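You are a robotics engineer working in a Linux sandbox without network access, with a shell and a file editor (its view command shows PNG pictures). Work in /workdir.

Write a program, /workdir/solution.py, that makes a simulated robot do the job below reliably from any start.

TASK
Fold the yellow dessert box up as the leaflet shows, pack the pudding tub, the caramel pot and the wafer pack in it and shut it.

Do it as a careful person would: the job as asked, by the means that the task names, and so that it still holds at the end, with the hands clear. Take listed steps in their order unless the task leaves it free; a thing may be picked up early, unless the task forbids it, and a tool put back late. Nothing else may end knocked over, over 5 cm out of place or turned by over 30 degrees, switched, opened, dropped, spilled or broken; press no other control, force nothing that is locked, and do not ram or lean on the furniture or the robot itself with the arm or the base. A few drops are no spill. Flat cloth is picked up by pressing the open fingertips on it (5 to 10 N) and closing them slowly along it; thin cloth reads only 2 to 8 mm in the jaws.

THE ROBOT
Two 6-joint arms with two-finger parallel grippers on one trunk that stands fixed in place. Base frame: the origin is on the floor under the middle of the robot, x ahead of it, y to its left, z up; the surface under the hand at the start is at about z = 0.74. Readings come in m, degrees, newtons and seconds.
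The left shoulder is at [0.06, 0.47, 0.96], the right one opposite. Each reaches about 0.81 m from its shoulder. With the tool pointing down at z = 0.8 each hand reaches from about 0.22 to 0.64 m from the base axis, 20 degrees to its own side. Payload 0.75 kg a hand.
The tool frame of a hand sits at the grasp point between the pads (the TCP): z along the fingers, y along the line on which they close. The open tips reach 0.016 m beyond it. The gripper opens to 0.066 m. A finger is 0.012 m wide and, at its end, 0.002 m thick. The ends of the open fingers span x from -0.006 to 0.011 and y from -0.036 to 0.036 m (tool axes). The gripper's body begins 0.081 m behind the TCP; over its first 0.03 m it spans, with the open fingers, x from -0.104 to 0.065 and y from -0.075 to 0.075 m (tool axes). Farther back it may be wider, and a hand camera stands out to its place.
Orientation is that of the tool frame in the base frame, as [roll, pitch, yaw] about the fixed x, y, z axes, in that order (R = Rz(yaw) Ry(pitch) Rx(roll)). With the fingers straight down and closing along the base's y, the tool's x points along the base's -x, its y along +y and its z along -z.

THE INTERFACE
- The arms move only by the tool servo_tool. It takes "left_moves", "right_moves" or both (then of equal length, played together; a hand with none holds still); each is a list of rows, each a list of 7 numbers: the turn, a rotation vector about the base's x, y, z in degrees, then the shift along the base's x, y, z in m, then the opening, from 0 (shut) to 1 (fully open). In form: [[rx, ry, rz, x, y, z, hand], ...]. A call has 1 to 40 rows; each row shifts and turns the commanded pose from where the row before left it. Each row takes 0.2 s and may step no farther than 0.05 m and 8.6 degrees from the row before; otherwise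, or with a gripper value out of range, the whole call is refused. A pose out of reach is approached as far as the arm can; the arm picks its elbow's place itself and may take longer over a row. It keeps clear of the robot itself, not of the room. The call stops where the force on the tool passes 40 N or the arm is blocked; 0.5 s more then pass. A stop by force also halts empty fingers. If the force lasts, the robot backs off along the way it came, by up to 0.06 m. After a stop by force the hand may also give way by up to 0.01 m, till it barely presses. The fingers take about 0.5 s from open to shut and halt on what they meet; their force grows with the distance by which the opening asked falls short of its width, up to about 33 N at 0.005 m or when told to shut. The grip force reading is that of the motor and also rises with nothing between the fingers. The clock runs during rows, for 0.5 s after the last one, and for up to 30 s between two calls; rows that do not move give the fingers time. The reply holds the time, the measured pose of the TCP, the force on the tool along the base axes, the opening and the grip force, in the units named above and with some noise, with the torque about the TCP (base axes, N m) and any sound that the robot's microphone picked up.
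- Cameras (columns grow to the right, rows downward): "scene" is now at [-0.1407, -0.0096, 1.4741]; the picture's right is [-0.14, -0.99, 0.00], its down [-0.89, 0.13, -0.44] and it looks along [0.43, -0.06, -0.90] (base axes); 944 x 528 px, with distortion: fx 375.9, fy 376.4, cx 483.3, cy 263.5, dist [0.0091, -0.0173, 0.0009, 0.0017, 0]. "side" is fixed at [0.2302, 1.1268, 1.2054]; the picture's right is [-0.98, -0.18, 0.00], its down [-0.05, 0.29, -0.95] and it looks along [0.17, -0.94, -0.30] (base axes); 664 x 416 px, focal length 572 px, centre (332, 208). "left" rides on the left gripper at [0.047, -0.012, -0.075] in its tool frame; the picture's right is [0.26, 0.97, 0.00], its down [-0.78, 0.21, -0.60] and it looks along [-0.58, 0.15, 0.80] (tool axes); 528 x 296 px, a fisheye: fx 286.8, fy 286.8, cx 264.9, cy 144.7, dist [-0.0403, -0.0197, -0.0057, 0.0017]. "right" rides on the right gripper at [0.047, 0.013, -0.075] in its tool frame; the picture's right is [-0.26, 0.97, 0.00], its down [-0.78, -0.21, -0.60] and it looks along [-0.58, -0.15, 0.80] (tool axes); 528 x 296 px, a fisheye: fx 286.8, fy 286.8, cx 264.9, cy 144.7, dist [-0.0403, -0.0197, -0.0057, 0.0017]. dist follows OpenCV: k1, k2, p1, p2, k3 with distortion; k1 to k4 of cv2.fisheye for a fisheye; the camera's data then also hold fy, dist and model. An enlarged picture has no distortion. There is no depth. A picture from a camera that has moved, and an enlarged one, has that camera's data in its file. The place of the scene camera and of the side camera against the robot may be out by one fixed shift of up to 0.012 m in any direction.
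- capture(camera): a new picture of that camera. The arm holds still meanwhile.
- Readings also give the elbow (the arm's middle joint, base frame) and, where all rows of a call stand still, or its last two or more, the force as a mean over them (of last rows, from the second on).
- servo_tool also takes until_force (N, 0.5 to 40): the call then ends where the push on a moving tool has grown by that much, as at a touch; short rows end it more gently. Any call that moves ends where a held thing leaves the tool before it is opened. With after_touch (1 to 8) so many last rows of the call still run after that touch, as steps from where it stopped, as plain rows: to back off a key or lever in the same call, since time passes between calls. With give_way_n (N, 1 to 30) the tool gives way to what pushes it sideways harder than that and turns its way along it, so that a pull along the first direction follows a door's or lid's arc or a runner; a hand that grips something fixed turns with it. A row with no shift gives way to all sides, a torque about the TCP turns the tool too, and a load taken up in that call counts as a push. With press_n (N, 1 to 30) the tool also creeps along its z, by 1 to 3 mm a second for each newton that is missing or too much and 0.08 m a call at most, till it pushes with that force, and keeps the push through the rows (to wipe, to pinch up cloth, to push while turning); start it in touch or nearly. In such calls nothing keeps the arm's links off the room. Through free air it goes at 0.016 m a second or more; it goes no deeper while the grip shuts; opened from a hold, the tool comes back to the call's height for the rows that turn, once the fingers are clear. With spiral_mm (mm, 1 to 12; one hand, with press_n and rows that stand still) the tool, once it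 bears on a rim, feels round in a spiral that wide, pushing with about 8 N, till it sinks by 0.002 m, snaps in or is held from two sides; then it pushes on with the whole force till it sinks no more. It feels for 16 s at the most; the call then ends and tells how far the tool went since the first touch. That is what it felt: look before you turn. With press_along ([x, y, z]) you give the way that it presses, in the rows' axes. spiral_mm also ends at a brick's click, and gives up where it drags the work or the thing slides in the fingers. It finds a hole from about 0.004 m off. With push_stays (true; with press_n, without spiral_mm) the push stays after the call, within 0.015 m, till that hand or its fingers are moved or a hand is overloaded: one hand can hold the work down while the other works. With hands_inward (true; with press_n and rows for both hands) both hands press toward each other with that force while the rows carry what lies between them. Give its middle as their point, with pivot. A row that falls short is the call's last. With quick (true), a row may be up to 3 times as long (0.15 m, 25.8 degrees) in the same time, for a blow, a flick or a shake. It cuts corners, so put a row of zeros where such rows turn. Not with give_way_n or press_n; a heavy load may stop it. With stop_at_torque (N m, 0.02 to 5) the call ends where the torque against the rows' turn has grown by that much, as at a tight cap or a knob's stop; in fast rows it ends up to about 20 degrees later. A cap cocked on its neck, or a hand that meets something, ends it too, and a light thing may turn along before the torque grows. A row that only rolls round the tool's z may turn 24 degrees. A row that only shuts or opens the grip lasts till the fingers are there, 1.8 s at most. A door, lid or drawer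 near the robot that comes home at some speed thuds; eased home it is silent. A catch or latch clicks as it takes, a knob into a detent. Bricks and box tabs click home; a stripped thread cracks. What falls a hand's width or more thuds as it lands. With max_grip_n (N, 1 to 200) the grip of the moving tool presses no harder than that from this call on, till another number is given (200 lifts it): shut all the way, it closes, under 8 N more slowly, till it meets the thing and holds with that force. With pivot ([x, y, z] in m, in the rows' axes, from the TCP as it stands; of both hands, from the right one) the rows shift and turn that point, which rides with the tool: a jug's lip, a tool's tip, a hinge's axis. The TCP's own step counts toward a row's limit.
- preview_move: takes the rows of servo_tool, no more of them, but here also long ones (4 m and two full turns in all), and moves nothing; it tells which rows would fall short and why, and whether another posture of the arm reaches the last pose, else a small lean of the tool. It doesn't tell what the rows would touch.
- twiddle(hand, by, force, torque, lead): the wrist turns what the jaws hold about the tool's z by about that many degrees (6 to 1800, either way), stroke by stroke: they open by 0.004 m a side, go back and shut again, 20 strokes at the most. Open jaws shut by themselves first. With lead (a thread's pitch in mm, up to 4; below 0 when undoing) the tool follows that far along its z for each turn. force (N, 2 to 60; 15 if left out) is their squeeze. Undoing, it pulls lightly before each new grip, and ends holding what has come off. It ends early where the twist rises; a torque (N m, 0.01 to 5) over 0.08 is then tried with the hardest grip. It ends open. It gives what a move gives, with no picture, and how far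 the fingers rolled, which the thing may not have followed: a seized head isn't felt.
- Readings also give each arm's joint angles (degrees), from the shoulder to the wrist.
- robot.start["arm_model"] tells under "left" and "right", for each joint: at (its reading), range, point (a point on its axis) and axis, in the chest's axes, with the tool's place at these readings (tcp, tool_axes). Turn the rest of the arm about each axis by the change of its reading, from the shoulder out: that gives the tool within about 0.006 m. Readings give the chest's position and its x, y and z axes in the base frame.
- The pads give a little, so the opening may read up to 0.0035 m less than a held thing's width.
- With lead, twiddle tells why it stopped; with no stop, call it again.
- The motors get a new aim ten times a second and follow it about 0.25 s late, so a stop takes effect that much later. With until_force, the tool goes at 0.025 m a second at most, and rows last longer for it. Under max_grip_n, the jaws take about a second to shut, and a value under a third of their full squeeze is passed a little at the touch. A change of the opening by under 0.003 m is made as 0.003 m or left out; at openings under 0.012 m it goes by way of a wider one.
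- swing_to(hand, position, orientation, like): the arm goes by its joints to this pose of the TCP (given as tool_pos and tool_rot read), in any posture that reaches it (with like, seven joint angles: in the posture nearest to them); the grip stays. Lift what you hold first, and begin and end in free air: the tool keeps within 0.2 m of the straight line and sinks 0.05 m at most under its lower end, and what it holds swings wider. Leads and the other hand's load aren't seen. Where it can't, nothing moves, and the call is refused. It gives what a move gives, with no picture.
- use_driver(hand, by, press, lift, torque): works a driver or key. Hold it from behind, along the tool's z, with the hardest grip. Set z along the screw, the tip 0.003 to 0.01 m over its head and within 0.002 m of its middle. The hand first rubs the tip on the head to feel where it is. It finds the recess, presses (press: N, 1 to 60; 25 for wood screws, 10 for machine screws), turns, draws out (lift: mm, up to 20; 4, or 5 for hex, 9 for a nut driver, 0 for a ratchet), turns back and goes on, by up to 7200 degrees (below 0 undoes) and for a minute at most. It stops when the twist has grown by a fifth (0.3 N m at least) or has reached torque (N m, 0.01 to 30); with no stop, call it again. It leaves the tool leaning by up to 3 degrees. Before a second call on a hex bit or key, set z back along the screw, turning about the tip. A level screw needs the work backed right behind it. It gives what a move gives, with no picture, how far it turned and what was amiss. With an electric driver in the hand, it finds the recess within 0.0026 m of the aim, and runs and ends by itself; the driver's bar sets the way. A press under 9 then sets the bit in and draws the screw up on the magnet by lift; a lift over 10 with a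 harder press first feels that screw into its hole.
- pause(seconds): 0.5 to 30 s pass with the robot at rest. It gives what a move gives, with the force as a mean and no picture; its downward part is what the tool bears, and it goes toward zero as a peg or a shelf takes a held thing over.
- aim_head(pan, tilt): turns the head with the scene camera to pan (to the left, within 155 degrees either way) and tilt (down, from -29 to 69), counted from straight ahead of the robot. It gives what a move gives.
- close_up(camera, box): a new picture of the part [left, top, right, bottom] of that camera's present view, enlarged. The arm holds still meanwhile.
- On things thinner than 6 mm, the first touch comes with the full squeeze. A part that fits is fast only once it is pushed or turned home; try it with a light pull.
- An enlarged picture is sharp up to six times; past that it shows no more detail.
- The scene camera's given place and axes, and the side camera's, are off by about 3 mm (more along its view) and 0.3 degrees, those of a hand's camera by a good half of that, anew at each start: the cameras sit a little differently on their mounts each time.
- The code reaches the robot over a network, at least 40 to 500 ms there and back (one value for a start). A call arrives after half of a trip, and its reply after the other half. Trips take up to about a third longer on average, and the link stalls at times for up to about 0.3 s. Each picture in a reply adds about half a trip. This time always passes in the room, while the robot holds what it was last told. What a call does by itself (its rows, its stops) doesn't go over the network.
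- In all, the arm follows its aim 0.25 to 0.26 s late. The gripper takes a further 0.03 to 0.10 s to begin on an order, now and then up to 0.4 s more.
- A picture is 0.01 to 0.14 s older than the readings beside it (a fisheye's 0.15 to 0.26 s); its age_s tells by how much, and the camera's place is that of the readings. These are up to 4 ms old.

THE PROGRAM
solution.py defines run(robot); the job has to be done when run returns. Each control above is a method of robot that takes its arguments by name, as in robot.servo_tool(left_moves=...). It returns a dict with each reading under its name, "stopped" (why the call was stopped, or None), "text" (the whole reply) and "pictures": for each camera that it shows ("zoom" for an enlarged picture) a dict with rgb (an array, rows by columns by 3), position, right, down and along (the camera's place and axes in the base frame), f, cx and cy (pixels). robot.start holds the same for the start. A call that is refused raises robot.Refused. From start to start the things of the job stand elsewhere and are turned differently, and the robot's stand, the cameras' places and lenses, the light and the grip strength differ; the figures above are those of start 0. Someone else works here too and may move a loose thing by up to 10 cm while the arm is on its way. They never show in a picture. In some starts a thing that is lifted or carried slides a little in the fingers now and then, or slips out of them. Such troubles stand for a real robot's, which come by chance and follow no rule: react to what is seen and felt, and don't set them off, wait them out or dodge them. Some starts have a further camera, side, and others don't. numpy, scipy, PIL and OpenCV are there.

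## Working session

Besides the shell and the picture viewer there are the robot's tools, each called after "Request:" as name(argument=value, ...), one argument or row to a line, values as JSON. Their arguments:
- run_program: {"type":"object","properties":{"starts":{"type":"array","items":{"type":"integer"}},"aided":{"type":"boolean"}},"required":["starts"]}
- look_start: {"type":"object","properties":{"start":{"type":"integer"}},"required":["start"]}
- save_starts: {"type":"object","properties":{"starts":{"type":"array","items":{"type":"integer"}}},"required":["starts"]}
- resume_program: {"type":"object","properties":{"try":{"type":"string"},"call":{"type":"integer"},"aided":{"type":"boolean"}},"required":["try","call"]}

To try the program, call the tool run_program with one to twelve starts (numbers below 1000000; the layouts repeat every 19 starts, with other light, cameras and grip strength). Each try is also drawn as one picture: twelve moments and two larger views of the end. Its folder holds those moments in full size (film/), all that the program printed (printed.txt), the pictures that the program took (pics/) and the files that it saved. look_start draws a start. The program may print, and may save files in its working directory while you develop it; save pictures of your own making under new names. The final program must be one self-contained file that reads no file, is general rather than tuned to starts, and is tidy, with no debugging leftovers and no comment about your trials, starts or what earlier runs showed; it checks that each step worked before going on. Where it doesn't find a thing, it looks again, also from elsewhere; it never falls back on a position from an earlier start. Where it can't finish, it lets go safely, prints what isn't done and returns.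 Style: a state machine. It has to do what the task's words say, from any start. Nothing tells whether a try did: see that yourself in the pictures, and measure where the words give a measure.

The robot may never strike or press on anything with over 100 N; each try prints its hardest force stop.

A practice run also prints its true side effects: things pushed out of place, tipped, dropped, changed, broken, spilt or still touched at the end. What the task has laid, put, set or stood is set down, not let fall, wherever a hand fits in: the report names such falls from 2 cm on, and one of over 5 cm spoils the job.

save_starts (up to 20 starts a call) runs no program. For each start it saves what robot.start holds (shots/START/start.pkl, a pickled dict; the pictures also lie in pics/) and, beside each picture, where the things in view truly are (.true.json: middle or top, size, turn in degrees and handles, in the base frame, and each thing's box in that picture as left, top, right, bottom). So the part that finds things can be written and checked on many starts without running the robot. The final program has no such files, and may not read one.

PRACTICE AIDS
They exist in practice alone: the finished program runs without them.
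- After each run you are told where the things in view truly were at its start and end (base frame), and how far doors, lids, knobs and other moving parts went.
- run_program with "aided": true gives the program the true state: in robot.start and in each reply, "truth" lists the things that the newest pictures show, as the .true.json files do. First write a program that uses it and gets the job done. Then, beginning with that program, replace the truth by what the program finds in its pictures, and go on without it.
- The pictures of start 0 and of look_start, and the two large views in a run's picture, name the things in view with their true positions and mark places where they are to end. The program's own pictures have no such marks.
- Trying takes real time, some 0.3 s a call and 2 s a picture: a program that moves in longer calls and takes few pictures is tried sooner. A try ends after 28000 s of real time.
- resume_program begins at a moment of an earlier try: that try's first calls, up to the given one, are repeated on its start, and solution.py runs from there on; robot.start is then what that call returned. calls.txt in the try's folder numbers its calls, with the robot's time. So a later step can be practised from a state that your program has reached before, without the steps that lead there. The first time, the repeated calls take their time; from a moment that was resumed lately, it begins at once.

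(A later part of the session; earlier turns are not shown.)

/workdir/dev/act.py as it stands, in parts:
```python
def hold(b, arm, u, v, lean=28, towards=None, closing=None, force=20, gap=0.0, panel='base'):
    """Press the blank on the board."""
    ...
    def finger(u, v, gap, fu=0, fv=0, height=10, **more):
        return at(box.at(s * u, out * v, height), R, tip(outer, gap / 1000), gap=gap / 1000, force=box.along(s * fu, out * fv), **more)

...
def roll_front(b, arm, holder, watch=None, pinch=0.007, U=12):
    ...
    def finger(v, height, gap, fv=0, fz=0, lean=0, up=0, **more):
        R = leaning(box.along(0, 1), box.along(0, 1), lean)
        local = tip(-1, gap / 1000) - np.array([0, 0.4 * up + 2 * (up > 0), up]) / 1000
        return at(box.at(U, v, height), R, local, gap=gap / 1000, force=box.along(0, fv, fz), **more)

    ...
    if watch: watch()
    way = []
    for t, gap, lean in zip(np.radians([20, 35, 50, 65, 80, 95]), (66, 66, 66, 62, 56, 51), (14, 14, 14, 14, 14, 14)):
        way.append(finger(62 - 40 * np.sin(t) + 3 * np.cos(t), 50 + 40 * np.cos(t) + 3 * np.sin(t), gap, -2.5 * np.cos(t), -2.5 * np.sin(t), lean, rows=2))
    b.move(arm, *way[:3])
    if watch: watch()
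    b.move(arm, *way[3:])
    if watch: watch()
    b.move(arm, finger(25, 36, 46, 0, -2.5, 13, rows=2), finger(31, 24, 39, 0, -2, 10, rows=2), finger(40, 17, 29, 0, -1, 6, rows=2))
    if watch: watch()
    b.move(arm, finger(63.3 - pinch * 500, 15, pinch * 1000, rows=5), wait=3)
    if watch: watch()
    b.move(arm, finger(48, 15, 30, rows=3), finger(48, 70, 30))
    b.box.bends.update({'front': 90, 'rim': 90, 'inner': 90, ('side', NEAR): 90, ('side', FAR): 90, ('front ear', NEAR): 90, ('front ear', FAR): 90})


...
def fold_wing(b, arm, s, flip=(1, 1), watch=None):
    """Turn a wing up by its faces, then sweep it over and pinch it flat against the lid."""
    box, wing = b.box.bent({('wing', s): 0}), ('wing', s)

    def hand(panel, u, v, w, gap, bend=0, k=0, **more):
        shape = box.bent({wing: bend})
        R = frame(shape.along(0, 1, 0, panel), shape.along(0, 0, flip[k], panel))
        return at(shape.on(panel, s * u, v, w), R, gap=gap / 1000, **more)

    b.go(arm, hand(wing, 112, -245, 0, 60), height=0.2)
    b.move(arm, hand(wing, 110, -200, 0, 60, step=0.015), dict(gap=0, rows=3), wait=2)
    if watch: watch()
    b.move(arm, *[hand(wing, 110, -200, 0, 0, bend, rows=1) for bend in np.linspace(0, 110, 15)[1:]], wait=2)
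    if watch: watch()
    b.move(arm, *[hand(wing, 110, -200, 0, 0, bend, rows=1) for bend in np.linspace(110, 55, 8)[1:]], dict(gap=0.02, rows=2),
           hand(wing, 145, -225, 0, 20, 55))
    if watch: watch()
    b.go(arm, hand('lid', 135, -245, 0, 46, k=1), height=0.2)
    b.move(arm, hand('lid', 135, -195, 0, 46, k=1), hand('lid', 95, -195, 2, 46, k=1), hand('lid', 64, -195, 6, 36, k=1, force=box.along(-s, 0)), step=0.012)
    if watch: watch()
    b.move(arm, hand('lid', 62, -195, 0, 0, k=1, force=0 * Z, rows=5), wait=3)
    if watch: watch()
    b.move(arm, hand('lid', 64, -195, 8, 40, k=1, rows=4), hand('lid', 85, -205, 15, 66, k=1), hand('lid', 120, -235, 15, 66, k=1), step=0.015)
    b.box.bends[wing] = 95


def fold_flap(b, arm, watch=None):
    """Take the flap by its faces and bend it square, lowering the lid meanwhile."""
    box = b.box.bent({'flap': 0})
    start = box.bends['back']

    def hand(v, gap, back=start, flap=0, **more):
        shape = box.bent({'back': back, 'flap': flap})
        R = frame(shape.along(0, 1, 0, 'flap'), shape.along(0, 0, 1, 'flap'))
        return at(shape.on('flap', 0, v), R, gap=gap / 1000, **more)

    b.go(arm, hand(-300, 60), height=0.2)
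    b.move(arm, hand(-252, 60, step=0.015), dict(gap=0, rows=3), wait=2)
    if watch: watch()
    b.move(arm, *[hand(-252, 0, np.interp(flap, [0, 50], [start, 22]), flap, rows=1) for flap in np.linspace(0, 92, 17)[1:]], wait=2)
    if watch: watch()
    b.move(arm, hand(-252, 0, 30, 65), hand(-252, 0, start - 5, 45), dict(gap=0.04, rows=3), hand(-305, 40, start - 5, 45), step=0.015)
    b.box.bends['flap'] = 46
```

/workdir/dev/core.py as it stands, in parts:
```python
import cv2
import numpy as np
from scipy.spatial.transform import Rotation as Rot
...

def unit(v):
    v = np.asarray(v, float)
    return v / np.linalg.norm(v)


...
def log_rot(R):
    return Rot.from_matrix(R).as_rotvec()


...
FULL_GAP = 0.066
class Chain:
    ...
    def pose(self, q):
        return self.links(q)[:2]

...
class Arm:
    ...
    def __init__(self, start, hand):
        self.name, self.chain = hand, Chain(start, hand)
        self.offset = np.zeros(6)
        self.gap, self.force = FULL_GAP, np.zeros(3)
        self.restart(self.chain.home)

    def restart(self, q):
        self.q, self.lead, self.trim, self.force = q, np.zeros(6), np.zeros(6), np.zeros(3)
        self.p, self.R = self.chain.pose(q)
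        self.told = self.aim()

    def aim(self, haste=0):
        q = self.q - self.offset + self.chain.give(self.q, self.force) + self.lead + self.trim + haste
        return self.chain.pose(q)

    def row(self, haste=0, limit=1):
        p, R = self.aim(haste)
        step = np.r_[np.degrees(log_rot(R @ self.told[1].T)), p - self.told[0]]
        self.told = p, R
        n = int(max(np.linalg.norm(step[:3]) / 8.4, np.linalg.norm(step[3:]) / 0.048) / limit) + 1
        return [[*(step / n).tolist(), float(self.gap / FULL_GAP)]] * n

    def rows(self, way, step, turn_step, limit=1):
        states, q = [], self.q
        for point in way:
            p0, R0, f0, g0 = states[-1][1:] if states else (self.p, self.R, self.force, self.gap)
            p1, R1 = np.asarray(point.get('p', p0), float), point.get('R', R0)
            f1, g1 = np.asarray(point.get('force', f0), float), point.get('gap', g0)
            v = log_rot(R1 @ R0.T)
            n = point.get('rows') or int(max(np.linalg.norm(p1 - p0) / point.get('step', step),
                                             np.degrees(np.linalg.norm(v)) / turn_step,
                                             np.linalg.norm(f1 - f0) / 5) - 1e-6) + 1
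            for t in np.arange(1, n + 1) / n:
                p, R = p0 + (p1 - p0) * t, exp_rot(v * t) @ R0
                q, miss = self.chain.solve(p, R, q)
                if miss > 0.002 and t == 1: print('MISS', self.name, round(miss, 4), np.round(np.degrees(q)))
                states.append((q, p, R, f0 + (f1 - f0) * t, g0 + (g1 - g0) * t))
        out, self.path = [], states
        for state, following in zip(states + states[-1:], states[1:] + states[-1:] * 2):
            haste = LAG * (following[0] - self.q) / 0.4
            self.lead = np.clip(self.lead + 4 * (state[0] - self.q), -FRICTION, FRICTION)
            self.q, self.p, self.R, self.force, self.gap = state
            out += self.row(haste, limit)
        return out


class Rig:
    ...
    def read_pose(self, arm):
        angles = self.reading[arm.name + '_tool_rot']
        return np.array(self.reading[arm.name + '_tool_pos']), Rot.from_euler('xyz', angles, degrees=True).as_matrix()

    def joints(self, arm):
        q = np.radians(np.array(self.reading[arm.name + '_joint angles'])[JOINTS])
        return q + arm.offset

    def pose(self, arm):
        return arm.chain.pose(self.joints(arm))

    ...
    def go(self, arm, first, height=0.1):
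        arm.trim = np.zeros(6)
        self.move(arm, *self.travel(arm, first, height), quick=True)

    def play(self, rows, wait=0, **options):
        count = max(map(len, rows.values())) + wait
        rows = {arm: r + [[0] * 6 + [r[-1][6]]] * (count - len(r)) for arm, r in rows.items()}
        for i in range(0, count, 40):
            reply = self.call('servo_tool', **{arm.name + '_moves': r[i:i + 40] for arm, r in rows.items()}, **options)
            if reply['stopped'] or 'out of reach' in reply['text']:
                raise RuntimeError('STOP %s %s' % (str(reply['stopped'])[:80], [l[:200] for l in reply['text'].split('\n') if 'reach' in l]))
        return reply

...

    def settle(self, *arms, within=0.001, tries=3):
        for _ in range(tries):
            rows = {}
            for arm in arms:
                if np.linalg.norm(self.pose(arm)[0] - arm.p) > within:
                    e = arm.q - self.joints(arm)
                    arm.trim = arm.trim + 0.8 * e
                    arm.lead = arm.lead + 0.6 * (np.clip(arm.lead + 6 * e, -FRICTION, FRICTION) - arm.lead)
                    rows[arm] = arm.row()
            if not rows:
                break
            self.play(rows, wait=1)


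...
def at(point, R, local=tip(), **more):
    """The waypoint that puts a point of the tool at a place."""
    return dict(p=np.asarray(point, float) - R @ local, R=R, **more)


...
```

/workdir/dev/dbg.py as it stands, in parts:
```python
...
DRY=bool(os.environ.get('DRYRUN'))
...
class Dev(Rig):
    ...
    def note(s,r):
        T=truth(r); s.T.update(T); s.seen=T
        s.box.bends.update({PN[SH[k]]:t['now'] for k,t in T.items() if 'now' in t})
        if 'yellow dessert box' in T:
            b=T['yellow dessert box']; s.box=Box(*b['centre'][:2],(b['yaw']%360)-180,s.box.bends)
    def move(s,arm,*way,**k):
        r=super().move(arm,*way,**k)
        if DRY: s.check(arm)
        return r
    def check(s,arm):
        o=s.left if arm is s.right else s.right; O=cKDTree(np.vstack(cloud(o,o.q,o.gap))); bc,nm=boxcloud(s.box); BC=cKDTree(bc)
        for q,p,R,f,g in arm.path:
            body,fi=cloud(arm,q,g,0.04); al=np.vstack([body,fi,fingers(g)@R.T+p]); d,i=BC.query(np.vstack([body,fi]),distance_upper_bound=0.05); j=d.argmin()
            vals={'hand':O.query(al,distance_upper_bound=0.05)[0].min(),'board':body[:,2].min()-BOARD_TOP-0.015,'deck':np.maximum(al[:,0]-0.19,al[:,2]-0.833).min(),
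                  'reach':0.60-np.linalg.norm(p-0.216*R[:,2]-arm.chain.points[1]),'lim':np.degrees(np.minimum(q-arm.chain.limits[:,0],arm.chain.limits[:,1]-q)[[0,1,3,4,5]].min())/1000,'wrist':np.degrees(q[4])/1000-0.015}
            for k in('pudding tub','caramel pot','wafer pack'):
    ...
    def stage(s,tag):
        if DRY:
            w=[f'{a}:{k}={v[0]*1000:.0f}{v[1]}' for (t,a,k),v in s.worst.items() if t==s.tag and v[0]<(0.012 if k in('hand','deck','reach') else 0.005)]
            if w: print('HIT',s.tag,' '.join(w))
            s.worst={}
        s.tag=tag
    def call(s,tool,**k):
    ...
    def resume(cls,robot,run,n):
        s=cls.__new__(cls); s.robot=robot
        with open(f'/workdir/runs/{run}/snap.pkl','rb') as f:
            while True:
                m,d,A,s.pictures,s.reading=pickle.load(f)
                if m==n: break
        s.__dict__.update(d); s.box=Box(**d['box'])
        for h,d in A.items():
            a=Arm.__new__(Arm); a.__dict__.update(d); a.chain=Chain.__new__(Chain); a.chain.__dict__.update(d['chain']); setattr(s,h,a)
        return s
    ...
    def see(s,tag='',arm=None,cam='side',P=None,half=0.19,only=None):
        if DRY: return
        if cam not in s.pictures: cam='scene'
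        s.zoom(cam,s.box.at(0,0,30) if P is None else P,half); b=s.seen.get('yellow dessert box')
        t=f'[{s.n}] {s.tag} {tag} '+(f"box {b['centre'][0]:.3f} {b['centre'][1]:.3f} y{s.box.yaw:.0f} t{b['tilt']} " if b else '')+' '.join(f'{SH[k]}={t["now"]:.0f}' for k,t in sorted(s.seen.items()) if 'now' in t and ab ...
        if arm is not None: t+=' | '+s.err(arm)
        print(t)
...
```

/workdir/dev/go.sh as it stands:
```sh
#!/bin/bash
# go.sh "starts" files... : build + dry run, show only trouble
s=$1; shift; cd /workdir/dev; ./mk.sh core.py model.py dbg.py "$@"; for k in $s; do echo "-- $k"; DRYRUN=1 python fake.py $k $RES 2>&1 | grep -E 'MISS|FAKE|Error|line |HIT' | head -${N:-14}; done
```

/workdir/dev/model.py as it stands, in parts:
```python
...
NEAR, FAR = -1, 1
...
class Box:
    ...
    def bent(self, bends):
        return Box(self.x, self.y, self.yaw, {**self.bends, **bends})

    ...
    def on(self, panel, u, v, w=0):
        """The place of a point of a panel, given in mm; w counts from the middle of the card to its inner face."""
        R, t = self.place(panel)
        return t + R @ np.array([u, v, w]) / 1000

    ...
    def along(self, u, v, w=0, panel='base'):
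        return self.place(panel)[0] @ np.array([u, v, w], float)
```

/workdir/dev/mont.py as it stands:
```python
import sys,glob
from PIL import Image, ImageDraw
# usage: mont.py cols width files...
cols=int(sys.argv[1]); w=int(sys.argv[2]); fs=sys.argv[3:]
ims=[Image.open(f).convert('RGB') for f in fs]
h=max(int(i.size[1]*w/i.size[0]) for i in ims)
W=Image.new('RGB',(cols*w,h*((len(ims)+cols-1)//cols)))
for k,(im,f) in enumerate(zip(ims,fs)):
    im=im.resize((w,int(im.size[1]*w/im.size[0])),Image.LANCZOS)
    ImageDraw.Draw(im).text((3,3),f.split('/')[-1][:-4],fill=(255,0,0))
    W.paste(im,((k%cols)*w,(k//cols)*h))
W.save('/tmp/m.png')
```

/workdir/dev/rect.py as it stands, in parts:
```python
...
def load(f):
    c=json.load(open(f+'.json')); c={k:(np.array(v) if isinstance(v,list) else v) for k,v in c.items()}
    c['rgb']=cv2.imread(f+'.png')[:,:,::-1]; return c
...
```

```bash
cd /workdir/dev; python - <<'EOF'
s=open('dbg.py').read()
s=s.replace("""(b['yaw']%360)-180,s.box.bends)
""","""(b['yaw']%360)-180,s.box.bends)
        s.mend(T)
    def mend(s,T):
        from scipy.optimize import least_squares
        C={'lid':('lid',0,-176.3),'lid flap':('flap',0,-257.7),'back wall':('back',0,-90.7)}; free=[p for k,p in(('back wall','back'),('lid','lid')) if k not in T]
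        got=[(C[k],T[k]['centre']) for k in C if k in T]
        if free and any(c[0]!='back' for c,_ in got) and not DRY:
            x0=np.array([s.box.bends.get(p,0) for p in free],float)
            o=least_squares(lambda x:np.r_[np.ravel([s.box.bent(dict(zip(free,x))).on(*c)-P for c,P in got])*1000,0.01*(x-x0)],x0+1e-3); s.box.bends.update(zip(free,o.x))
            for p,x in zip(free,o.x): T[{'back':'back wall','lid':'lid'}[p]]=dict(now=x)
""")
open('dbg.py','w').write(s)
EOF
cat > e25.py <<'EOF'
def run(robot):
    b=Dev.resume(robot,'040_start3',160); A=b.right; H=b.left; b.box.bends['lid']=6
    w=lambda:b.see('top',A,cam='scene',half=.2,P=b.box.at(0,-130,100),only='B L Fl Wn Wf')
    for s in NEAR,FAR:
        w(); b.stage(f'wing{s}'); fold_wing(b,A,s,watch=w)
    w(); b.stage('')
EOF
RES="040_start3 160" ./go.sh 3 act.py e25.py; grep -n -i -E "^ *(15[5-9]|16[0-2])" ../runs/040_start3/calls.txt | cut -c1-120
```

```text
-- 3
HIT wing-1 r:flap=1@-53,-183,88/-48 r:lid=3@-53,-183,89/-48
HIT wing1 r:flap=0@71,-177,91/-31
155:155 287.6 s close_up
156:156 293.4 s servo_tool
157:157 293.5 s close_up
158:158 296.7 s servo_tool
159:159 298.3 s servo_tool
160:160 298.3 s close_up
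161:161 301.1 s servo_tool
162:162 304.1 s servo_tool
```

Request:
resume_program(
  try="040_start3",
  call=160,
  aided=true,
)

```text
start 3: the program crashed; ended at 346 s after 24 calls; force stops 0; side effects: gift box front is still touched; gift box inner is still touched; gift box lid is still touched; gift box left dust is still touched; picture: runs/041_start3/film.png
truly, at the start (base frame, m): yellow dessert box middle [0.445, -0.038, 0.757], turned -179.0 degrees; pudding tub middle [0.307, 0.147, 0.772], turned -135.0 degrees; yellow dessert box inside top [0.445, -0.04, 0.759], turned -179.0 degrees; caramel pot middle [0.568, 0.239, 0.772], turned 138.0 degrees; wafer pack middle [0.409, 0.225, 0.772], turned 167.0 degrees; yellow dessert box right side middle [0.329, -0.039, 0.757], turned to 0.0 degrees (shut 90.0, open 0.0); yellow dessert box right back ear middle [0.33, -0.13, 0.757], turned to 0.0 degrees (shut 90.0, open 0.0); yellow dessert box back wall middle [0.446, -0.129, 0.757], turned to -0.0 degrees (shut 90.0, open 0.0); yellow dessert box right front ear middle [0.328, 0.053, 0.757], turned to -0.0 degrees (shut 90.0, open 0.0); white prep board middle [0.445, -0.04, 0.748], turned -89.0 degrees; yellow dessert box right lid wing middle [0.342, -0.218, 0.757], turned to 0.0 degrees (shut 90.0, open 0.0); yellow dessert box front wall middle [0.444, 0.053, 0.757], turned to -0.0 degrees (shut 90.0, open 0.0); yellow dessert box wall top middle [0.444, 0.08, 0.757], turned to -0.0 degrees (shut 90.0, open 0.0); yellow dessert box lid middle [0.447, -0.214, 0.757], turned to 0.0 degrees (shut 90.0, open 0.0); yellow dessert box inner wall middle [0.443, 0.107, 0.757], turned to 0.0 degrees (shut 90.0, open 0.0); yellow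 dessert box left side middle [0.561, -0.037, 0.757], turned to 0.0 degrees (shut 90.0, open 0.0)
truly, at the end (base frame, m): yellow dessert box middle [0.395, -0.042, 0.757], turned 180.0 degrees; pudding tub middle [0.307, 0.146, 0.772], turned -135.0 degrees; yellow dessert box inside top [0.395, -0.044, 0.759], turned 180.0 degrees; caramel pot middle [0.568, 0.238, 0.772], turned 138.0 degrees; wafer pack middle [0.409, 0.225, 0.772], turned 167.0 degrees; yellow dessert box inner wall middle [0.395, 0.018, 0.782], turned to 95.2 degrees (shut 90.0, open 0.0); yellow dessert box front wall middle [0.395, 0.025, 0.782], turned to 89.5 degrees (shut 90.0, open 0.0); yellow dessert box wall top middle [0.395, 0.021, 0.806], turned to 85.3 degrees (shut 90.0, open 0.0); yellow dessert box left lid wing middle [0.481, -0.198, 0.826], turned to 92.0 degrees (shut 90.0, open 0.0); yellow dessert box right front ear middle [0.333, 0.022, 0.782], turned to 89.6 degrees (shut 90.0, open 0.0); yellow dessert box left front ear middle [0.458, 0.021, 0.782], turned to 89.6 degrees (shut 90.0, open 0.0); yellow dessert box right side middle [0.303, -0.042, 0.782], turned to 89.0 degrees (shut 90.0, open 0.0); white prep board middle [0.445, -0.04, 0.748], turned -89.0 degrees; yellow dessert box lid middle [0.394, -0.205, 0.81], turned to 9.7 degrees (shut 90.0, open 0.0); yellow dessert box lid flap middle [0.394, -0.274, 0.852], turned to -6.1 degrees (shut 90.0, open 0.0); yellow dessert box left side middle [0.487, -0.042, 0.782], turned to 89.0 degrees (shut 90.0, open 0.0)
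truly, parts that move: yellow dessert box right side turns from 90 (shut) to 0 (open) degrees: 0 at the start, 0 to 89 on the way, 89 at the end; yellow dessert box right back ear turns from 90 (shut) to 0 (open) degrees: 0 at the start, 0 to 88.9 on the way, 88.9 at the end; yellow dessert box back wall turns from 90 (shut) to 0 (open) degrees: -0 at the start, -0.5 to 81.3 on the way, 29.2 at the end; yellow dessert box right front ear turns from 90 (shut) to 0 (open) degrees: -0 at the start, -0 to 89.8 on the way, 89.6 at the end; yellow dessert box right lid wing turns from 90 (shut) to 0 (open) degrees: 0 at the start, -0.6 to 172 on the way, 93.2 at the end; yellow dessert box front wall turns from 90 (shut) to 0 (open) degrees: -0 at the start, -0 to 90.3 on the way, 89.5 at the end; yellow dessert box wall top turns from 90 (shut) to 0 (open) degrees: -0 at the start, -0 to 85.4 on the way, 85.3 at the end; yellow dessert box lid turns from 90 (shut) to 0 (open) degrees: 0 at the start, -1.1 to 17 on the way, 9.7 at the end
[161] back top box 0.401 -0.036 y2 t0 B=33 L=6 Fl=1 | e[-1 -1  1] r[0 0 0] F[-1  0 -6] g50.0/0
[164] wing-1 top box 0.401 -0.036 y2 t0 B=30 L=7 Fl=1 | e[ 1 -2 -4] r[0 0 0] F[-4 -5  5] g2.0/24
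[166] wing-1 top box 0.401 -0.037 y1 t0 B=34 L=-1 Fl=-20 Wn=108 | e[-3 -6 -7] r[-1  0  1] F[-11 -12   7] g2.0/24
[168] wing-1 top box 0.402 -0.037 y2 t0 B=32 L=3 Fl=-6 Wn=47 | e[-2 -2 -3] r[0 0 1] F[ 6  2 -4] g19.9/0
[171] wing-1 top box 0.405 -0.037 y5 t0 B=29 L=5 Fl=-3 Wn=118 | e[-2  0 -4] r[0 0 0] F[-9 -2  3] g35.7/0
[173] wing-1 top box 0.405 -0.037 y5 t0 B=33 L=5 Fl=-4 Wn=172 | e[-2  1 -3] r[0 0 1] F[-4 -4  5] g4.1/24
[175] wing-1 top box 0.405 -0.037 y5 t0 B=30 L=4 Fl=-4 Wn=93 | e[ 0  0 -2] r[0 0 0] F[ 4  2 -5] g66.0/0
[178] wing1 top box 0.405 -0.037 y5 t0 B=29 Wf=1 L=5 Fl=-4 | e[-1  0 -3] r[0 0 0] F[-1 -2  2] g2.0/24
[180] wing1 top box 0.405 -0.037 y5 t0 B=30 Wf=109 L=2 Fl=-20 | e[ 1 -2 -3] r[ 0  0 -1] F[ 8  2 -6] g2.0/24
[182] wing1 top box 0.404 -0.038 y5 t0 B=29 Wf=56 L=3 Fl=-7 | e[-2 -1 -3] r[-1  0  0] F[-2  0 -4] g19.9/0
Traceback (most recent call last):
  File "solution.py", line 660, in run
    w(); b.stage(f'wing{s}'); fold_wing(b,A,s,watch=w)
                              ~~~~~~~~~^^^^^^^^^^^^^^^
  File "solution.py", line 631, in fold_wing
    b.move(arm, hand('lid', 135, -195, 0, 46, k=1), hand('lid', 95, -195, 2, 46, k=1), hand('lid', 64, -195, 6, 36, k=1, force=box.along(-s, 0)), step=0.012)
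    ~~~~~~^^^^^^^^^^^^^^^^^^^^^^^^^^^^^^^^^^^^^^^^^^^^^^^^^^^^^^^^^^^^^^^^^^^^^^^^^^^^^^^^^^^^^^^^^^^^^^^^^^^^^^^^^^^^^^^^^^^^^^^^^^^^^^^^^^^^^^^^^^^^^^^^^^^
  File "solution.py", line 363, in move
    r=super().move(arm,*way,**k)
  File "solution.py", line 212, in move
    return self.play({arm: arm.rows(way, step, turn_step, 3 if options.get('quick') else 1)}, wait, **options)
           ~~~~~~~~~^^^^^^^^^^^^^^^^^^^^^^^^^^^^^^^^^^^^^^^^^^^^^^^^^^^^^^^^^^^^^^^^^^^^^^^^^^^^^^^^^^^^^^^^^^
  File "solution.py", line 208, in play
    raise RuntimeError('STOP %s %s' % (str(reply['stopped'])[:80], [l[:200] for l in reply['text'].split('\n') if 'reach' in l]))
RuntimeError: STOP stopped in row 13 (right hand): the held thing left the tool; the commanded pose []
```

```bash
cd /workdir/dev; python - <<'EOF'
import pickle
with open('/workdir/runs/041_start3/snap.pkl','rb') as f:
    while True:
        try: m,d,A,pics,rd=pickle.load(f)
        except EOFError: break
print(m, rd['stopped']); print(rd['text'][:1500])
EOF
grep -rh -o -E "stopped in row.{0,260}" ../runs/*/printed.txt ../runs/*/calls.txt | sed -E 's/[0-9.]+/N/g' | sort | uniq -c | sort -rn | head; python mont.py 4 460 $(ls ../runs/041_start3/pics/*zoom*.png | head -8)
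```

```text
184 stopped in row 13 (right hand): the held thing left the tool; the commanded pose is now the measured one
time: 346.4
left_tool_pos: [0.3782, 0.0254, 0.7916]
left_tool_rot: [-179.5, 16.2, -177.1]
left_contact_force: [3.7, -7.6, 1.2]
left_ft_torque: [0.17, 0.26, -0.07]
left_opening: 0.0088
left_grip_force: 24.5
left_joint angles: [59.5, 45.2, 0.0, 73.8, -17.4, 54.2, 71.8]
left_elbow: [0.189, 0.25, 1.1289]
right_tool_pos: [0.4988, -0.2241, 0.8494]
right_tool_rot: [123.5, 1.6, -176.9]
right_contact_force: [2.5, -0.2, 0.2]
right_ft_torque: [0.07, 0.13, 0.02]
right_opening: 0.0359
right_grip_force: 22.2
right_joint angles: [10.1, 37.6, 0.0, 94.8, 68.3, 62.8, -36.5]
right_elbow: [0.2868, -0.43, 1.1609]
right joints allow a turn about the tool's z of: [210.0, -130.0]
chest position: [-0.0003, 0.0, 0.9602]
chest axes: [[1.0, 0.0, 0.0001], [0.0, 1.0, 0.0], [-0.0001, 0.0, 1.0]]
head pan, tilt: [0.0, 54.6]
stopped in row 13 (right hand): the held thing left the tool; the commanded pose is now the measured one
      3 stopped in row N (right hand): the force on the tool passed its limit at N N (the readings are from after the stop); the commanded pose is now the measured one []
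      2 stopped in row N (left hand): the force on the tool changed by as much as was asked; the commanded pose now lies on the row's line, as far along as the tool got
      2 stopped in row N (left hand): the force on the tool changed by as muc
      1 stopped in row N (right hand): the held thing left the tool; the commanded pose []
      1 stopped in row N (right hand): the force on the tool passed its limit at N N (the readings are from after the stop) (hand on the other arm); the commanded pose is now the measured one []
      1 stopped in row N (right hand): the force on the tool changed by as muc
```

View /tmp/m.png

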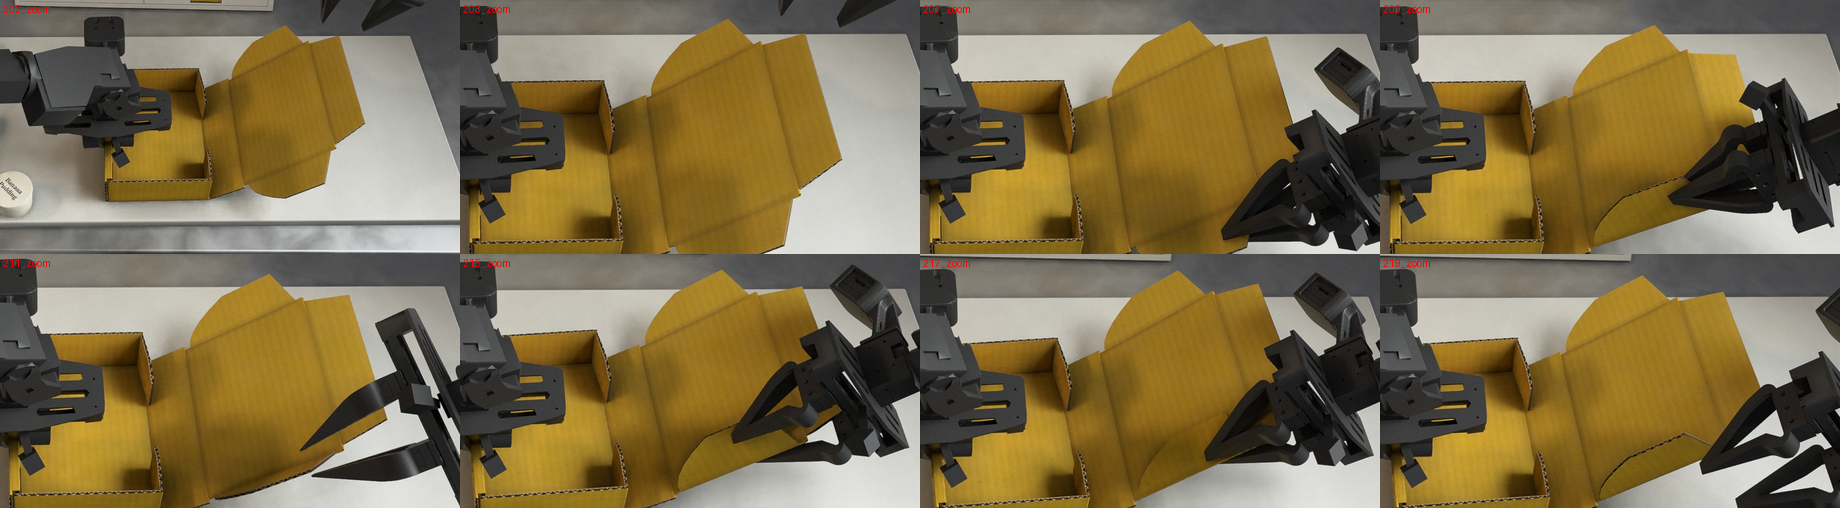

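```bash
cd /workdir/dev; python - <<'EOF'
s=open('core.py').read()
old=s[s.index("    def row(self, haste=0, limit=1):"):s.index("    def rows(self, way")]
new='''    def row(self, aim, limit):
        """The step from the last aim to the next, if need be in several equal parts."""
        p, R, gap = aim
        step = np.r_[np.degrees(log_rot(R @ self.told[1].T)), p - self.told[0]]
        self.told = p, R
        return step, int(max(np.linalg.norm(step[:3]) / 8.4, np.linalg.norm(step[3:]) / 0.048) / limit) + 1, gap / FULL_GAP

'''
s=s.replace(old,new)
s=s.replace("        self.told = self.aim()\n","        self.told = self.aim()[:2]\n")
s=s.replace("        return self.chain.pose(q)\n\n    def row","        return *self.chain.pose(q), self.gap\n\n    def row")
s=s.replace("def rows(self, way, step, turn_step, limit=1):","def aims(self, way, step=0.03, turn_step=7):")
s=s.replace("            out += self.row(haste, limit)\n","            out.append(self.aim(haste))\n")
old=s[s.index("    def play(self"):s.index("    def settle(self")]
new='''    def play(self, aims, wait=0, **options):
        """Send each arm through its aims; the reply is True where a held thing left a hand on the way."""
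        count, done, slipped = max(map(len, aims.values())) + wait, 0, False
        while done < count:
            rows, index = {arm: [] for arm in aims}, []
            while len(index) < 36 and done < count:
                steps = {arm: arm.row(a[min(done, len(a) - 1)], 3 if options.get('quick') else 1) for arm, a in aims.items()}
                n = max(parts for _, parts, _ in steps.values())
                for arm, (step, _, opening) in steps.items():
                    rows[arm] += [[*(step / n).tolist(), float(opening)]] * n
                index, done = index + [done] * n, done + 1
            reply = self.call('servo_tool', **{arm.name + '_moves': r for arm, r in rows.items()}, **options)
            if reply['stopped'] or 'out of reach' in reply['text']:
                for arm in aims:
                    arm.told, arm.adrift = self.read_pose(arm), True
                why = reply['stopped'] or 'a pose was out of reach'
                print('  STOP', why[:150])
                if 'left the tool' not in why:
                    for arm in aims:
                        arm.restart(self.joints(arm))
                        arm.told = self.read_pose(arm)
                    raise Setback(why)
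                row = re.search(r'row (\\d+)', why)
                done, slipped = index[min(int(row[1]), len(index)) - 1 if row else -1], True
        return slipped

    def move(self, arm, *way, step=0.03, turn_step=7, wait=0, **options):
        return self.play({arm: arm.aims(way, step, turn_step)}, wait, **options)

'''
s=s.replace(old,new)
s=s.replace("rows[arm] = arm.row()","rows[arm] = [arm.aim()]")
s=s.replace("import cv2\n","import re\n\nimport cv2\n",1)
s=s.replace("def unit(v):","class Setback(Exception):\n    \"\"\"A step has not gone as planned.\"\"\"\n\n\ndef unit(v):",1)
s=s.replace("self.gap, self.force = FULL_GAP, np.zeros(3)\n","self.gap, self.adrift = FULL_GAP, False\n")
open('core.py','w').write(s)
s=open('dbg.py').read()
s=s.replace("a.__dict__.update(d); a.chain","a.adrift=False; a.__dict__.update(d); a.chain")
open('dbg.py','w').write(s)
s=open('act.py').read()
old=s[s.index("    b.move(arm, finger(25, 36, 46"):s.index("    b.box.bends.update({'front': 90")]
new='''    b.move(arm, finger(25, 36, 46, 0, -2.5, 13, rows=2), finger(31, 24, 39, 0, -2, 10, rows=2), finger(39, 19, 29, 0, -1, 6, rows=2),
           finger(39, 3.5, 30, 0, -8, rows=5), wait=2)
    if watch: watch()
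    b.move(arm, finger(39, 5, 30, rows=2), finger(54, 5, 14, rows=4), finger(63.3, 5, 0, rows=4), wait=5)
    if watch: watch()
    b.move(arm, finger(48, 8, 30, rows=3), finger(48, 70, 30))
'''
s=s.replace(old,new)
old=s[s.index("    b.go(arm, hand('lid', 135, -245, 0, 46, k=1)"):s.index("    b.box.bends[wing] = 95")]
new='''    b.go(arm, hand('lid', 135, -245, 0, 56, k=1), height=0.2)
    push = box.along(-s, 0)
    b.move(arm, hand('lid', 135, -195, 0, 56, k=1), hand('lid', 100, -195, 0, 56, k=1, force=push), hand('lid', 80, -195, 1, 56, k=1, force=2.5 * push),
           hand('lid', 58, -195, 2, 46, k=1, force=2 * push), step=0.01, wait=2)
    if watch: watch()
    b.move(arm, hand('lid', 62, -195, 0, 0, k=1, force=0 * Z, rows=5), wait=3)
    if watch: watch()
    b.move(arm, hand('lid', 64, -195, 8, 40, k=1, rows=4), hand('lid', 85, -205, 15, 66, k=1), hand('lid', 120, -235, 15, 66, k=1), step=0.015)
'''
s=s.replace(old,new)
open('act.py','w').write(s)
EOF
cat > e26.py <<'EOF'
def run(robot):
    b=Dev.resume(robot,'040_start3',160); A=b.right; H=b.left; b.box.bends['lid']=6
    w=lambda:b.see('',A,cam='scene',half=.2,P=b.box.at(0,-130,100),only='B L Fl Wn Wf')
    b.stage('hold'); b.move(H,dict(force=0*Z),dict(gap=0.04,rows=3),dict(p=H.p-0.06*H.R[:,2])); w()
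    hold(b,H,0,-30,lean=22,towards=(0,1),gap=0.06,force=22)
    for s in NEAR,FAR:
        w(); b.stage(f'wing{s}'); fold_wing(b,A,s,watch=w)
    w(); b.stage('flap'); fold_flap(b,A,watch=w); w(); b.stage('')
EOF
RES="040_start3 160" ./go.sh 3 act.py e26.py
```

```text
-- 3
HIT hold l:rim=4@-21,58,37/74
HIT wing-1 r:flap=1@-53,-183,88/-48 r:lid=3@-53,-182,89/-48
HIT wing1 r:flap=1@71,-176,91/-31
HIT flap r:flap=1@10,-222,107/24
```

Request:
resume_program(
  try="040_start3",
  call=160,
  aided=true,
)

```text
start 3: the program ran to its end; ended at 377 s after 40 calls; force stops 0; side effects: gift box is still touched; picture: runs/042_start3/film.png
truly, at the start (base frame, m): yellow dessert box middle [0.445, -0.038, 0.757], turned -179.0 degrees; pudding tub middle [0.307, 0.147, 0.772], turned -135.0 degrees; yellow dessert box inside top [0.445, -0.04, 0.759], turned -179.0 degrees; caramel pot middle [0.568, 0.239, 0.772], turned 138.0 degrees; wafer pack middle [0.409, 0.225, 0.772], turned 167.0 degrees; yellow dessert box right side middle [0.329, -0.039, 0.757], turned to 0.0 degrees (shut 90.0, open 0.0); yellow dessert box right back ear middle [0.33, -0.13, 0.757], turned to 0.0 degrees (shut 90.0, open 0.0); yellow dessert box back wall middle [0.446, -0.129, 0.757], turned to -0.0 degrees (shut 90.0, open 0.0); yellow dessert box right front ear middle [0.328, 0.053, 0.757], turned to -0.0 degrees (shut 90.0, open 0.0); white prep board middle [0.445, -0.04, 0.748], turned -89.0 degrees; yellow dessert box right lid wing middle [0.342, -0.218, 0.757], turned to 0.0 degrees (shut 90.0, open 0.0); yellow dessert box front wall middle [0.444, 0.053, 0.757], turned to -0.0 degrees (shut 90.0, open 0.0); yellow dessert box wall top middle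 [0.444, 0.08, 0.757], turned to -0.0 degrees (shut 90.0, open 0.0); yellow dessert box lid middle [0.447, -0.214, 0.757], turned to 0.0 degrees (shut 90.0, open 0.0); yellow dessert box inner wall middle [0.443, 0.107, 0.757], turned to 0.0 degrees (shut 90.0, open 0.0); yellow dessert box left side middle [0.561, -0.037, 0.757], turned to 0.0 degrees (shut 90.0, open 0.0)
truly, at the end (base frame, m): yellow dessert box middle [0.397, -0.044, 0.757], turned -178.0 degrees; pudding tub middle [0.307, 0.147, 0.772], turned -135.0 degrees; yellow dessert box inside top [0.397, -0.046, 0.759], turned -178.0 degrees; caramel pot middle [0.568, 0.239, 0.772], turned 138.0 degrees; wafer pack middle [0.409, 0.225, 0.772], turned 167.0 degrees; yellow dessert box lid flap middle [0.405, -0.253, 0.875], turned to 18.8 degrees (shut 90.0, open 0.0); white prep board middle [0.445, -0.04, 0.748], turned -89.0 degrees; yellow dessert box back wall middle [0.4, -0.133, 0.765], turned to 17.8 degrees (shut 90.0, open 0.0); yellow dessert box inner wall middle [0.395, 0.016, 0.783], turned to 95.0 degrees (shut 90.0, open 0.0); yellow dessert box right back ear middle [0.334, -0.11, 0.782], turned to 88.9 degrees (shut 90.0, open 0.0); yellow dessert box front wall middle [0.394, 0.023, 0.782], turned to 89.4 degrees (shut 90.0, open 0.0); yellow dessert box left back ear middle [0.464, -0.108, 0.782], turned to 83.0 degrees (shut 90.0, open 0.0); yellow dessert box wall top middle [0.394, 0.02, 0.806], turned to 84.1 degrees (shut 90.0, open 0.0); yellow dessert box right side middle [0.305, -0.047, 0.782], turned to 89.0 degrees (shut 90.0, open 0.0); yellow dessert box left side middle [0.489, -0.04, 0.782], turned to 88.9 degrees (shut 90.0, open 0.0); yellow dessert box right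 front ear middle [0.332, 0.017, 0.782], turned to 89.6 degrees (shut 90.0, open 0.0)
truly, parts that move: yellow dessert box right side turns from 90 (shut) to 0 (open) degrees: 0 at the start, 0 to 89 on the way, 89 at the end; yellow dessert box right back ear turns from 90 (shut) to 0 (open) degrees: 0 at the start, 0 to 88.9 on the way, 88.9 at the end; yellow dessert box back wall turns from 90 (shut) to 0 (open) degrees: -0 at the start, -0 to 34.4 on the way, 17.8 at the end; yellow dessert box right front ear turns from 90 (shut) to 0 (open) degrees: -0 at the start, -0 to 89.6 on the way, 89.6 at the end; yellow dessert box right lid wing turns from 90 (shut) to 0 (open) degrees: 0 at the start, -0.4 to 106.8 on the way, 59.8 at the end; yellow dessert box front wall turns from 90 (shut) to 0 (open) degrees: -0 at the start, -0 to 90 on the way, 89.4 at the end; yellow dessert box wall top turns from 90 (shut) to 0 (open) degrees: -0 at the start, -0 to 85.4 on the way, 84.1 at the end; yellow dessert box lid turns from 90 (shut) to 0 (open) degrees: 0 at the start, -2.7 to 5.5 on the way, 1.2 at the end
[162] hold  box 0.400 -0.041 y1 t0 B=33 L=6 Fl=1 | e[-1 -1  2] r[0 0 0] F[ 0  0 -4] g50.0/0
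[165] hold  box 0.400 -0.041 y1 t0 B=33 L=6 Fl=1 | e[-1 -1  3] r[0 0 0] F[ 1  0 -3] g50.0/0
[168] wing-1  box 0.400 -0.040 y1 t0 B=30 | e[ 1  0 -4] r[0 0 0] F[-4 -1  3] g2.0/24
[170] wing-1  box 0.400 -0.039 y0 t0 B=34 L=-3 Fl=-18 Wn=107 | e[-3 -4 -7] r[-1 -1  1] F[-8 -5  3] g2.0/24
[172] wing-1  box 0.400 -0.039 y1 t0 B=34 Wn=47 | e[-1  0 -4] r[0 0 1] F[ 6  1 -4] g19.6/0
[175] wing-1  box 0.400 -0.038 y1 t0 B=28 Fl=-2 Wn=60 | e[ 6 -3 -2] r[ 0  0 -2] F[-6  0  3] g46.1/0
[177] wing-1  box 0.400 -0.038 y1 t0 B=32 L=4 Fl=-2 Wn=60 | e[ 6 -2 -3] r[ 0  0 -1] F[ 8  4 -1] g2.2/25
[179] wing-1  box 0.400 -0.038 y1 t0 B=32 Wn=60 | e[-1  0 -2] r[0 0 1] F[ 6  1 -4] g65.8/0
[182] wing1  box 0.400 -0.038 y1 t0 B=33 Wf=1 | e[ 0  0 -1] r[0 0 0] F[-4 -2  4] g2.0/24
[184] wing1  box 0.400 -0.037 y1 t0 B=32 Wf=109 L=2 Fl=-17 | e[ 0 -2 -3] r[ 0  0 -1] F[ 8  1 -4] g2.0/25
[186] wing1  box 0.400 -0.038 y1 t0 B=32 Wf=56 | e[-3 -1 -3] r[-1  0  0] F[-1  0 -5] g19.7/0
[189] wing1  box 0.400 -0.037 y1 t0 B=32 Wf=56 Fl=-5 | e[-9  2 -4] r[0 0 2] F[ 9  1 -6] g45.9/0
[191] wing1  box 0.400 -0.037 y1 t0 B=31 Wf=56 L=3 Fl=-5 | e[-8  1 -4] r[0 1 1] F[-14  -4   5] g2.0/24
[193] wing1  box 0.400 -0.037 y1 t0 B=32 Wf=56 | e[-2 -3 -3] r[0 0 0] F[-10  -1   3] g66.0/0
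[196] flap  box 0.400 -0.037 y1 t0 B=32 L=1 Fl=1 | e[-1 -2 -4] r[0 0 0] F[-2  0  2] g2.0/24
[198] flap  box 0.395 -0.048 y4 t0 B=23 L=1 Fl=94 | e[ 7 -9  1] r[-1 -1  0] F[ -4 -10   5] g2.4/24
[200] flap  box 0.397 -0.044 y2 t0 B=18 L=26 Fl=19 | e[-3 -2 -3] r[0 0 0] F[-1  1 -7] g40.1/0
```

```bash
cd /workdir/dev; python mont.py 3 600 $(ls ../runs/042_start3/pics/*zoom*.png | sed -n '5,7p;12p;16,17p')
```

```text
(no output)
```

View /tmp/m.png

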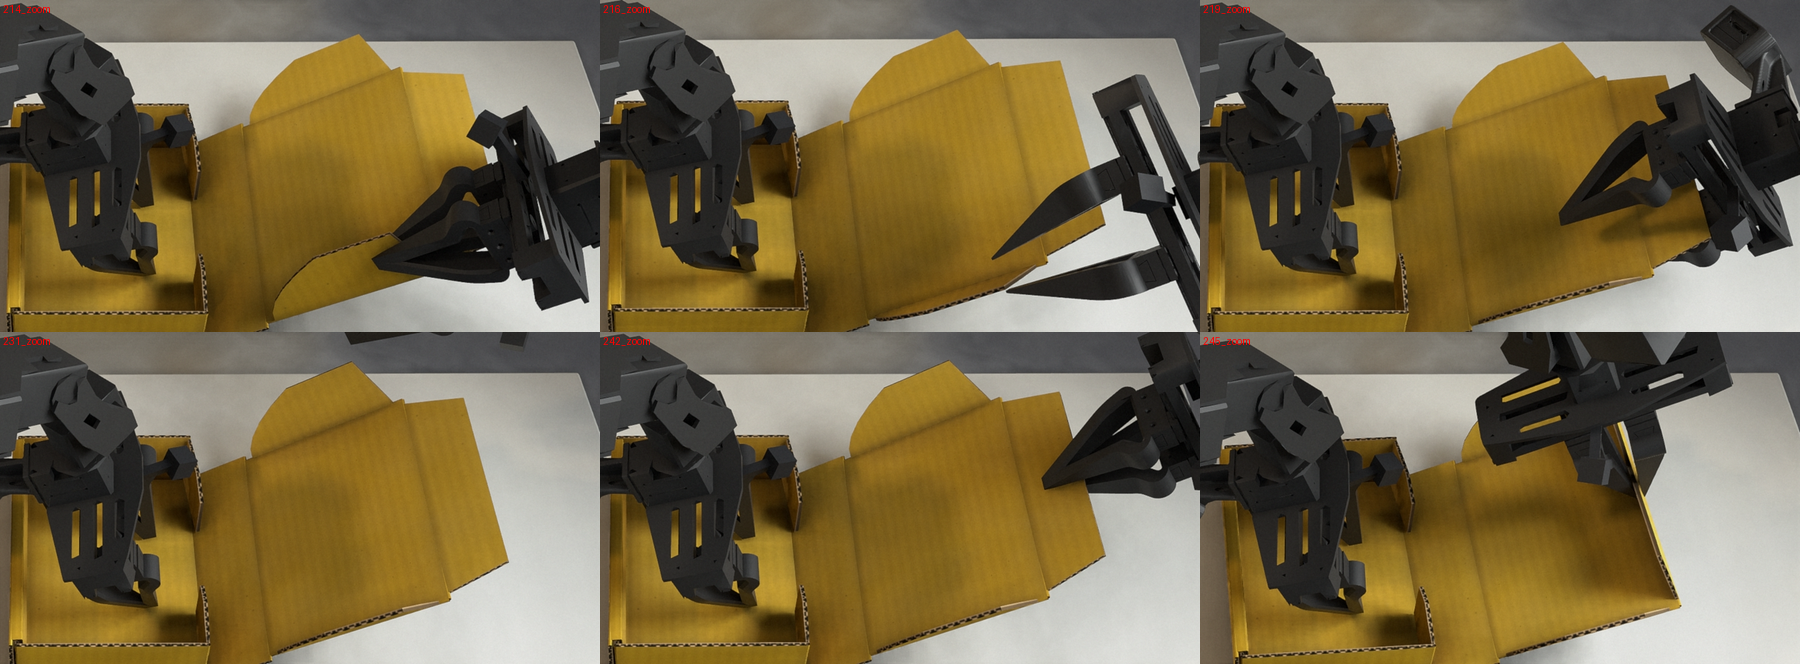

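```bash
cd /workdir/dev; ls ../runs/042_start3/film | tail -4; python mont.py 2 800 $(ls ../runs/042_start3/pics/*zoom*.png | tail -1) $(ls ../runs/042_start3/film/*.png | tail -1)
```

```text
08_372s.png
09_372s.png
10_377s.png
11_377s.png
```

View /tmp/m.png

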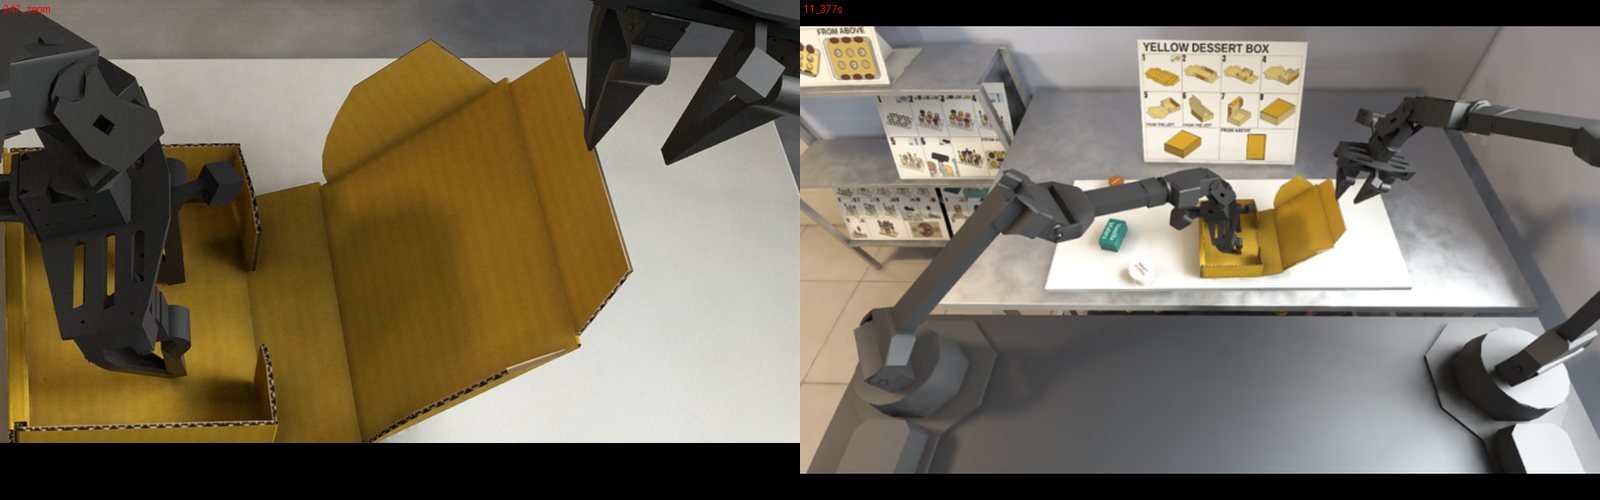

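```bash
cd /workdir/dev; python - <<'EOF'
s=open('act.py').read()
old=s[s.index("    b.move(arm, *[hand(wing, 110, -200, 0, 0, bend, rows=1) for bend in np.linspace(110, 55"):s.index("    b.box.bends[wing] = 95")]
new='''    b.move(arm, hand(wing, 114, -200, -8, 44, 95, rows=4), hand(wing, 135, -250, -15, 44, 80), step=0.015)
    if watch: watch()
    b.go(arm, hand('lid', 135, -245, -2, 42, k=1), height=0.2)
    push = box.along(-s, 0)
    b.move(arm, hand('lid', 135, -195, -2, 42, k=1), hand('lid', 102, -195, -2, 42, k=1, force=push), hand('lid', 84, -195, 4, 30, k=1, force=2.5 * push),
           hand('lid', 67, -195, 6, 24, k=1, force=2 * push), step=0.008, wait=2)
    if watch: watch()
    b.move(arm, hand('lid', 65, -195, 0, 0, k=1, force=0 * Z, rows=5), wait=3)
    if watch: watch()
    b.move(arm, hand('lid', 66, -195, 6, 26, k=1, rows=4), hand('lid', 90, -195, 4, 36, k=1), hand('lid', 120, -235, 4, 50, k=1), step=0.015)
'''
s=s.replace(old,new)
old=s[s.index("    b.move(arm, *[hand(-252, 0, np.interp(flap"):s.index("    b.box.bends['flap'] = 46")]
new='''    b.move(arm, *[hand(-252, 0, start - flap / 6, flap, flap / 8, rows=1) for flap in np.linspace(0, 95, 27)[1:]], wait=2)
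    if watch: watch()
    b.move(arm, dict(gap=FULL_GAP, rows=4), dict(p=arm.p - 0.06 * arm.R[:, 2]), step=0.015)
'''
s=s.replace(old,new).replace("def hand(v, gap, back=start, flap=0, **more):\n        shape = box.bent({'back': back, 'flap': flap})","def hand(v, gap, back=start, flap=0, lid=0, **more):\n        shape = box.bent({'back': back, 'flap': flap, 'lid': box.bends['lid'] + lid})")
open('act.py','w').write(s)
EOF
cat > e26.py <<'EOF'
def run(robot):
    b=Dev.resume(robot,'042_start3',165); A=b.right; H=b.left
    w=lambda:b.see('',A,cam='scene',half=.16,P=b.box.at(0,-170,90),only='B L Fl Wn Wf')
    for s in NEAR,FAR:
        b.stage(f'wing{s}'); fold_wing(b,A,s,watch=w); w()
    b.stage('flap'); fold_flap(b,A,watch=w); w(); b.stage('')
EOF
RES="042_start3 165" ./go.sh 3 act.py e26.py
```

```text
-- 3
HIT wing-1 r:flap=1@-59,-183,87/-51 r:lid=4@-60,-181,90/-50
HIT wing1 r:flap=0@71,-179,90/-33
```

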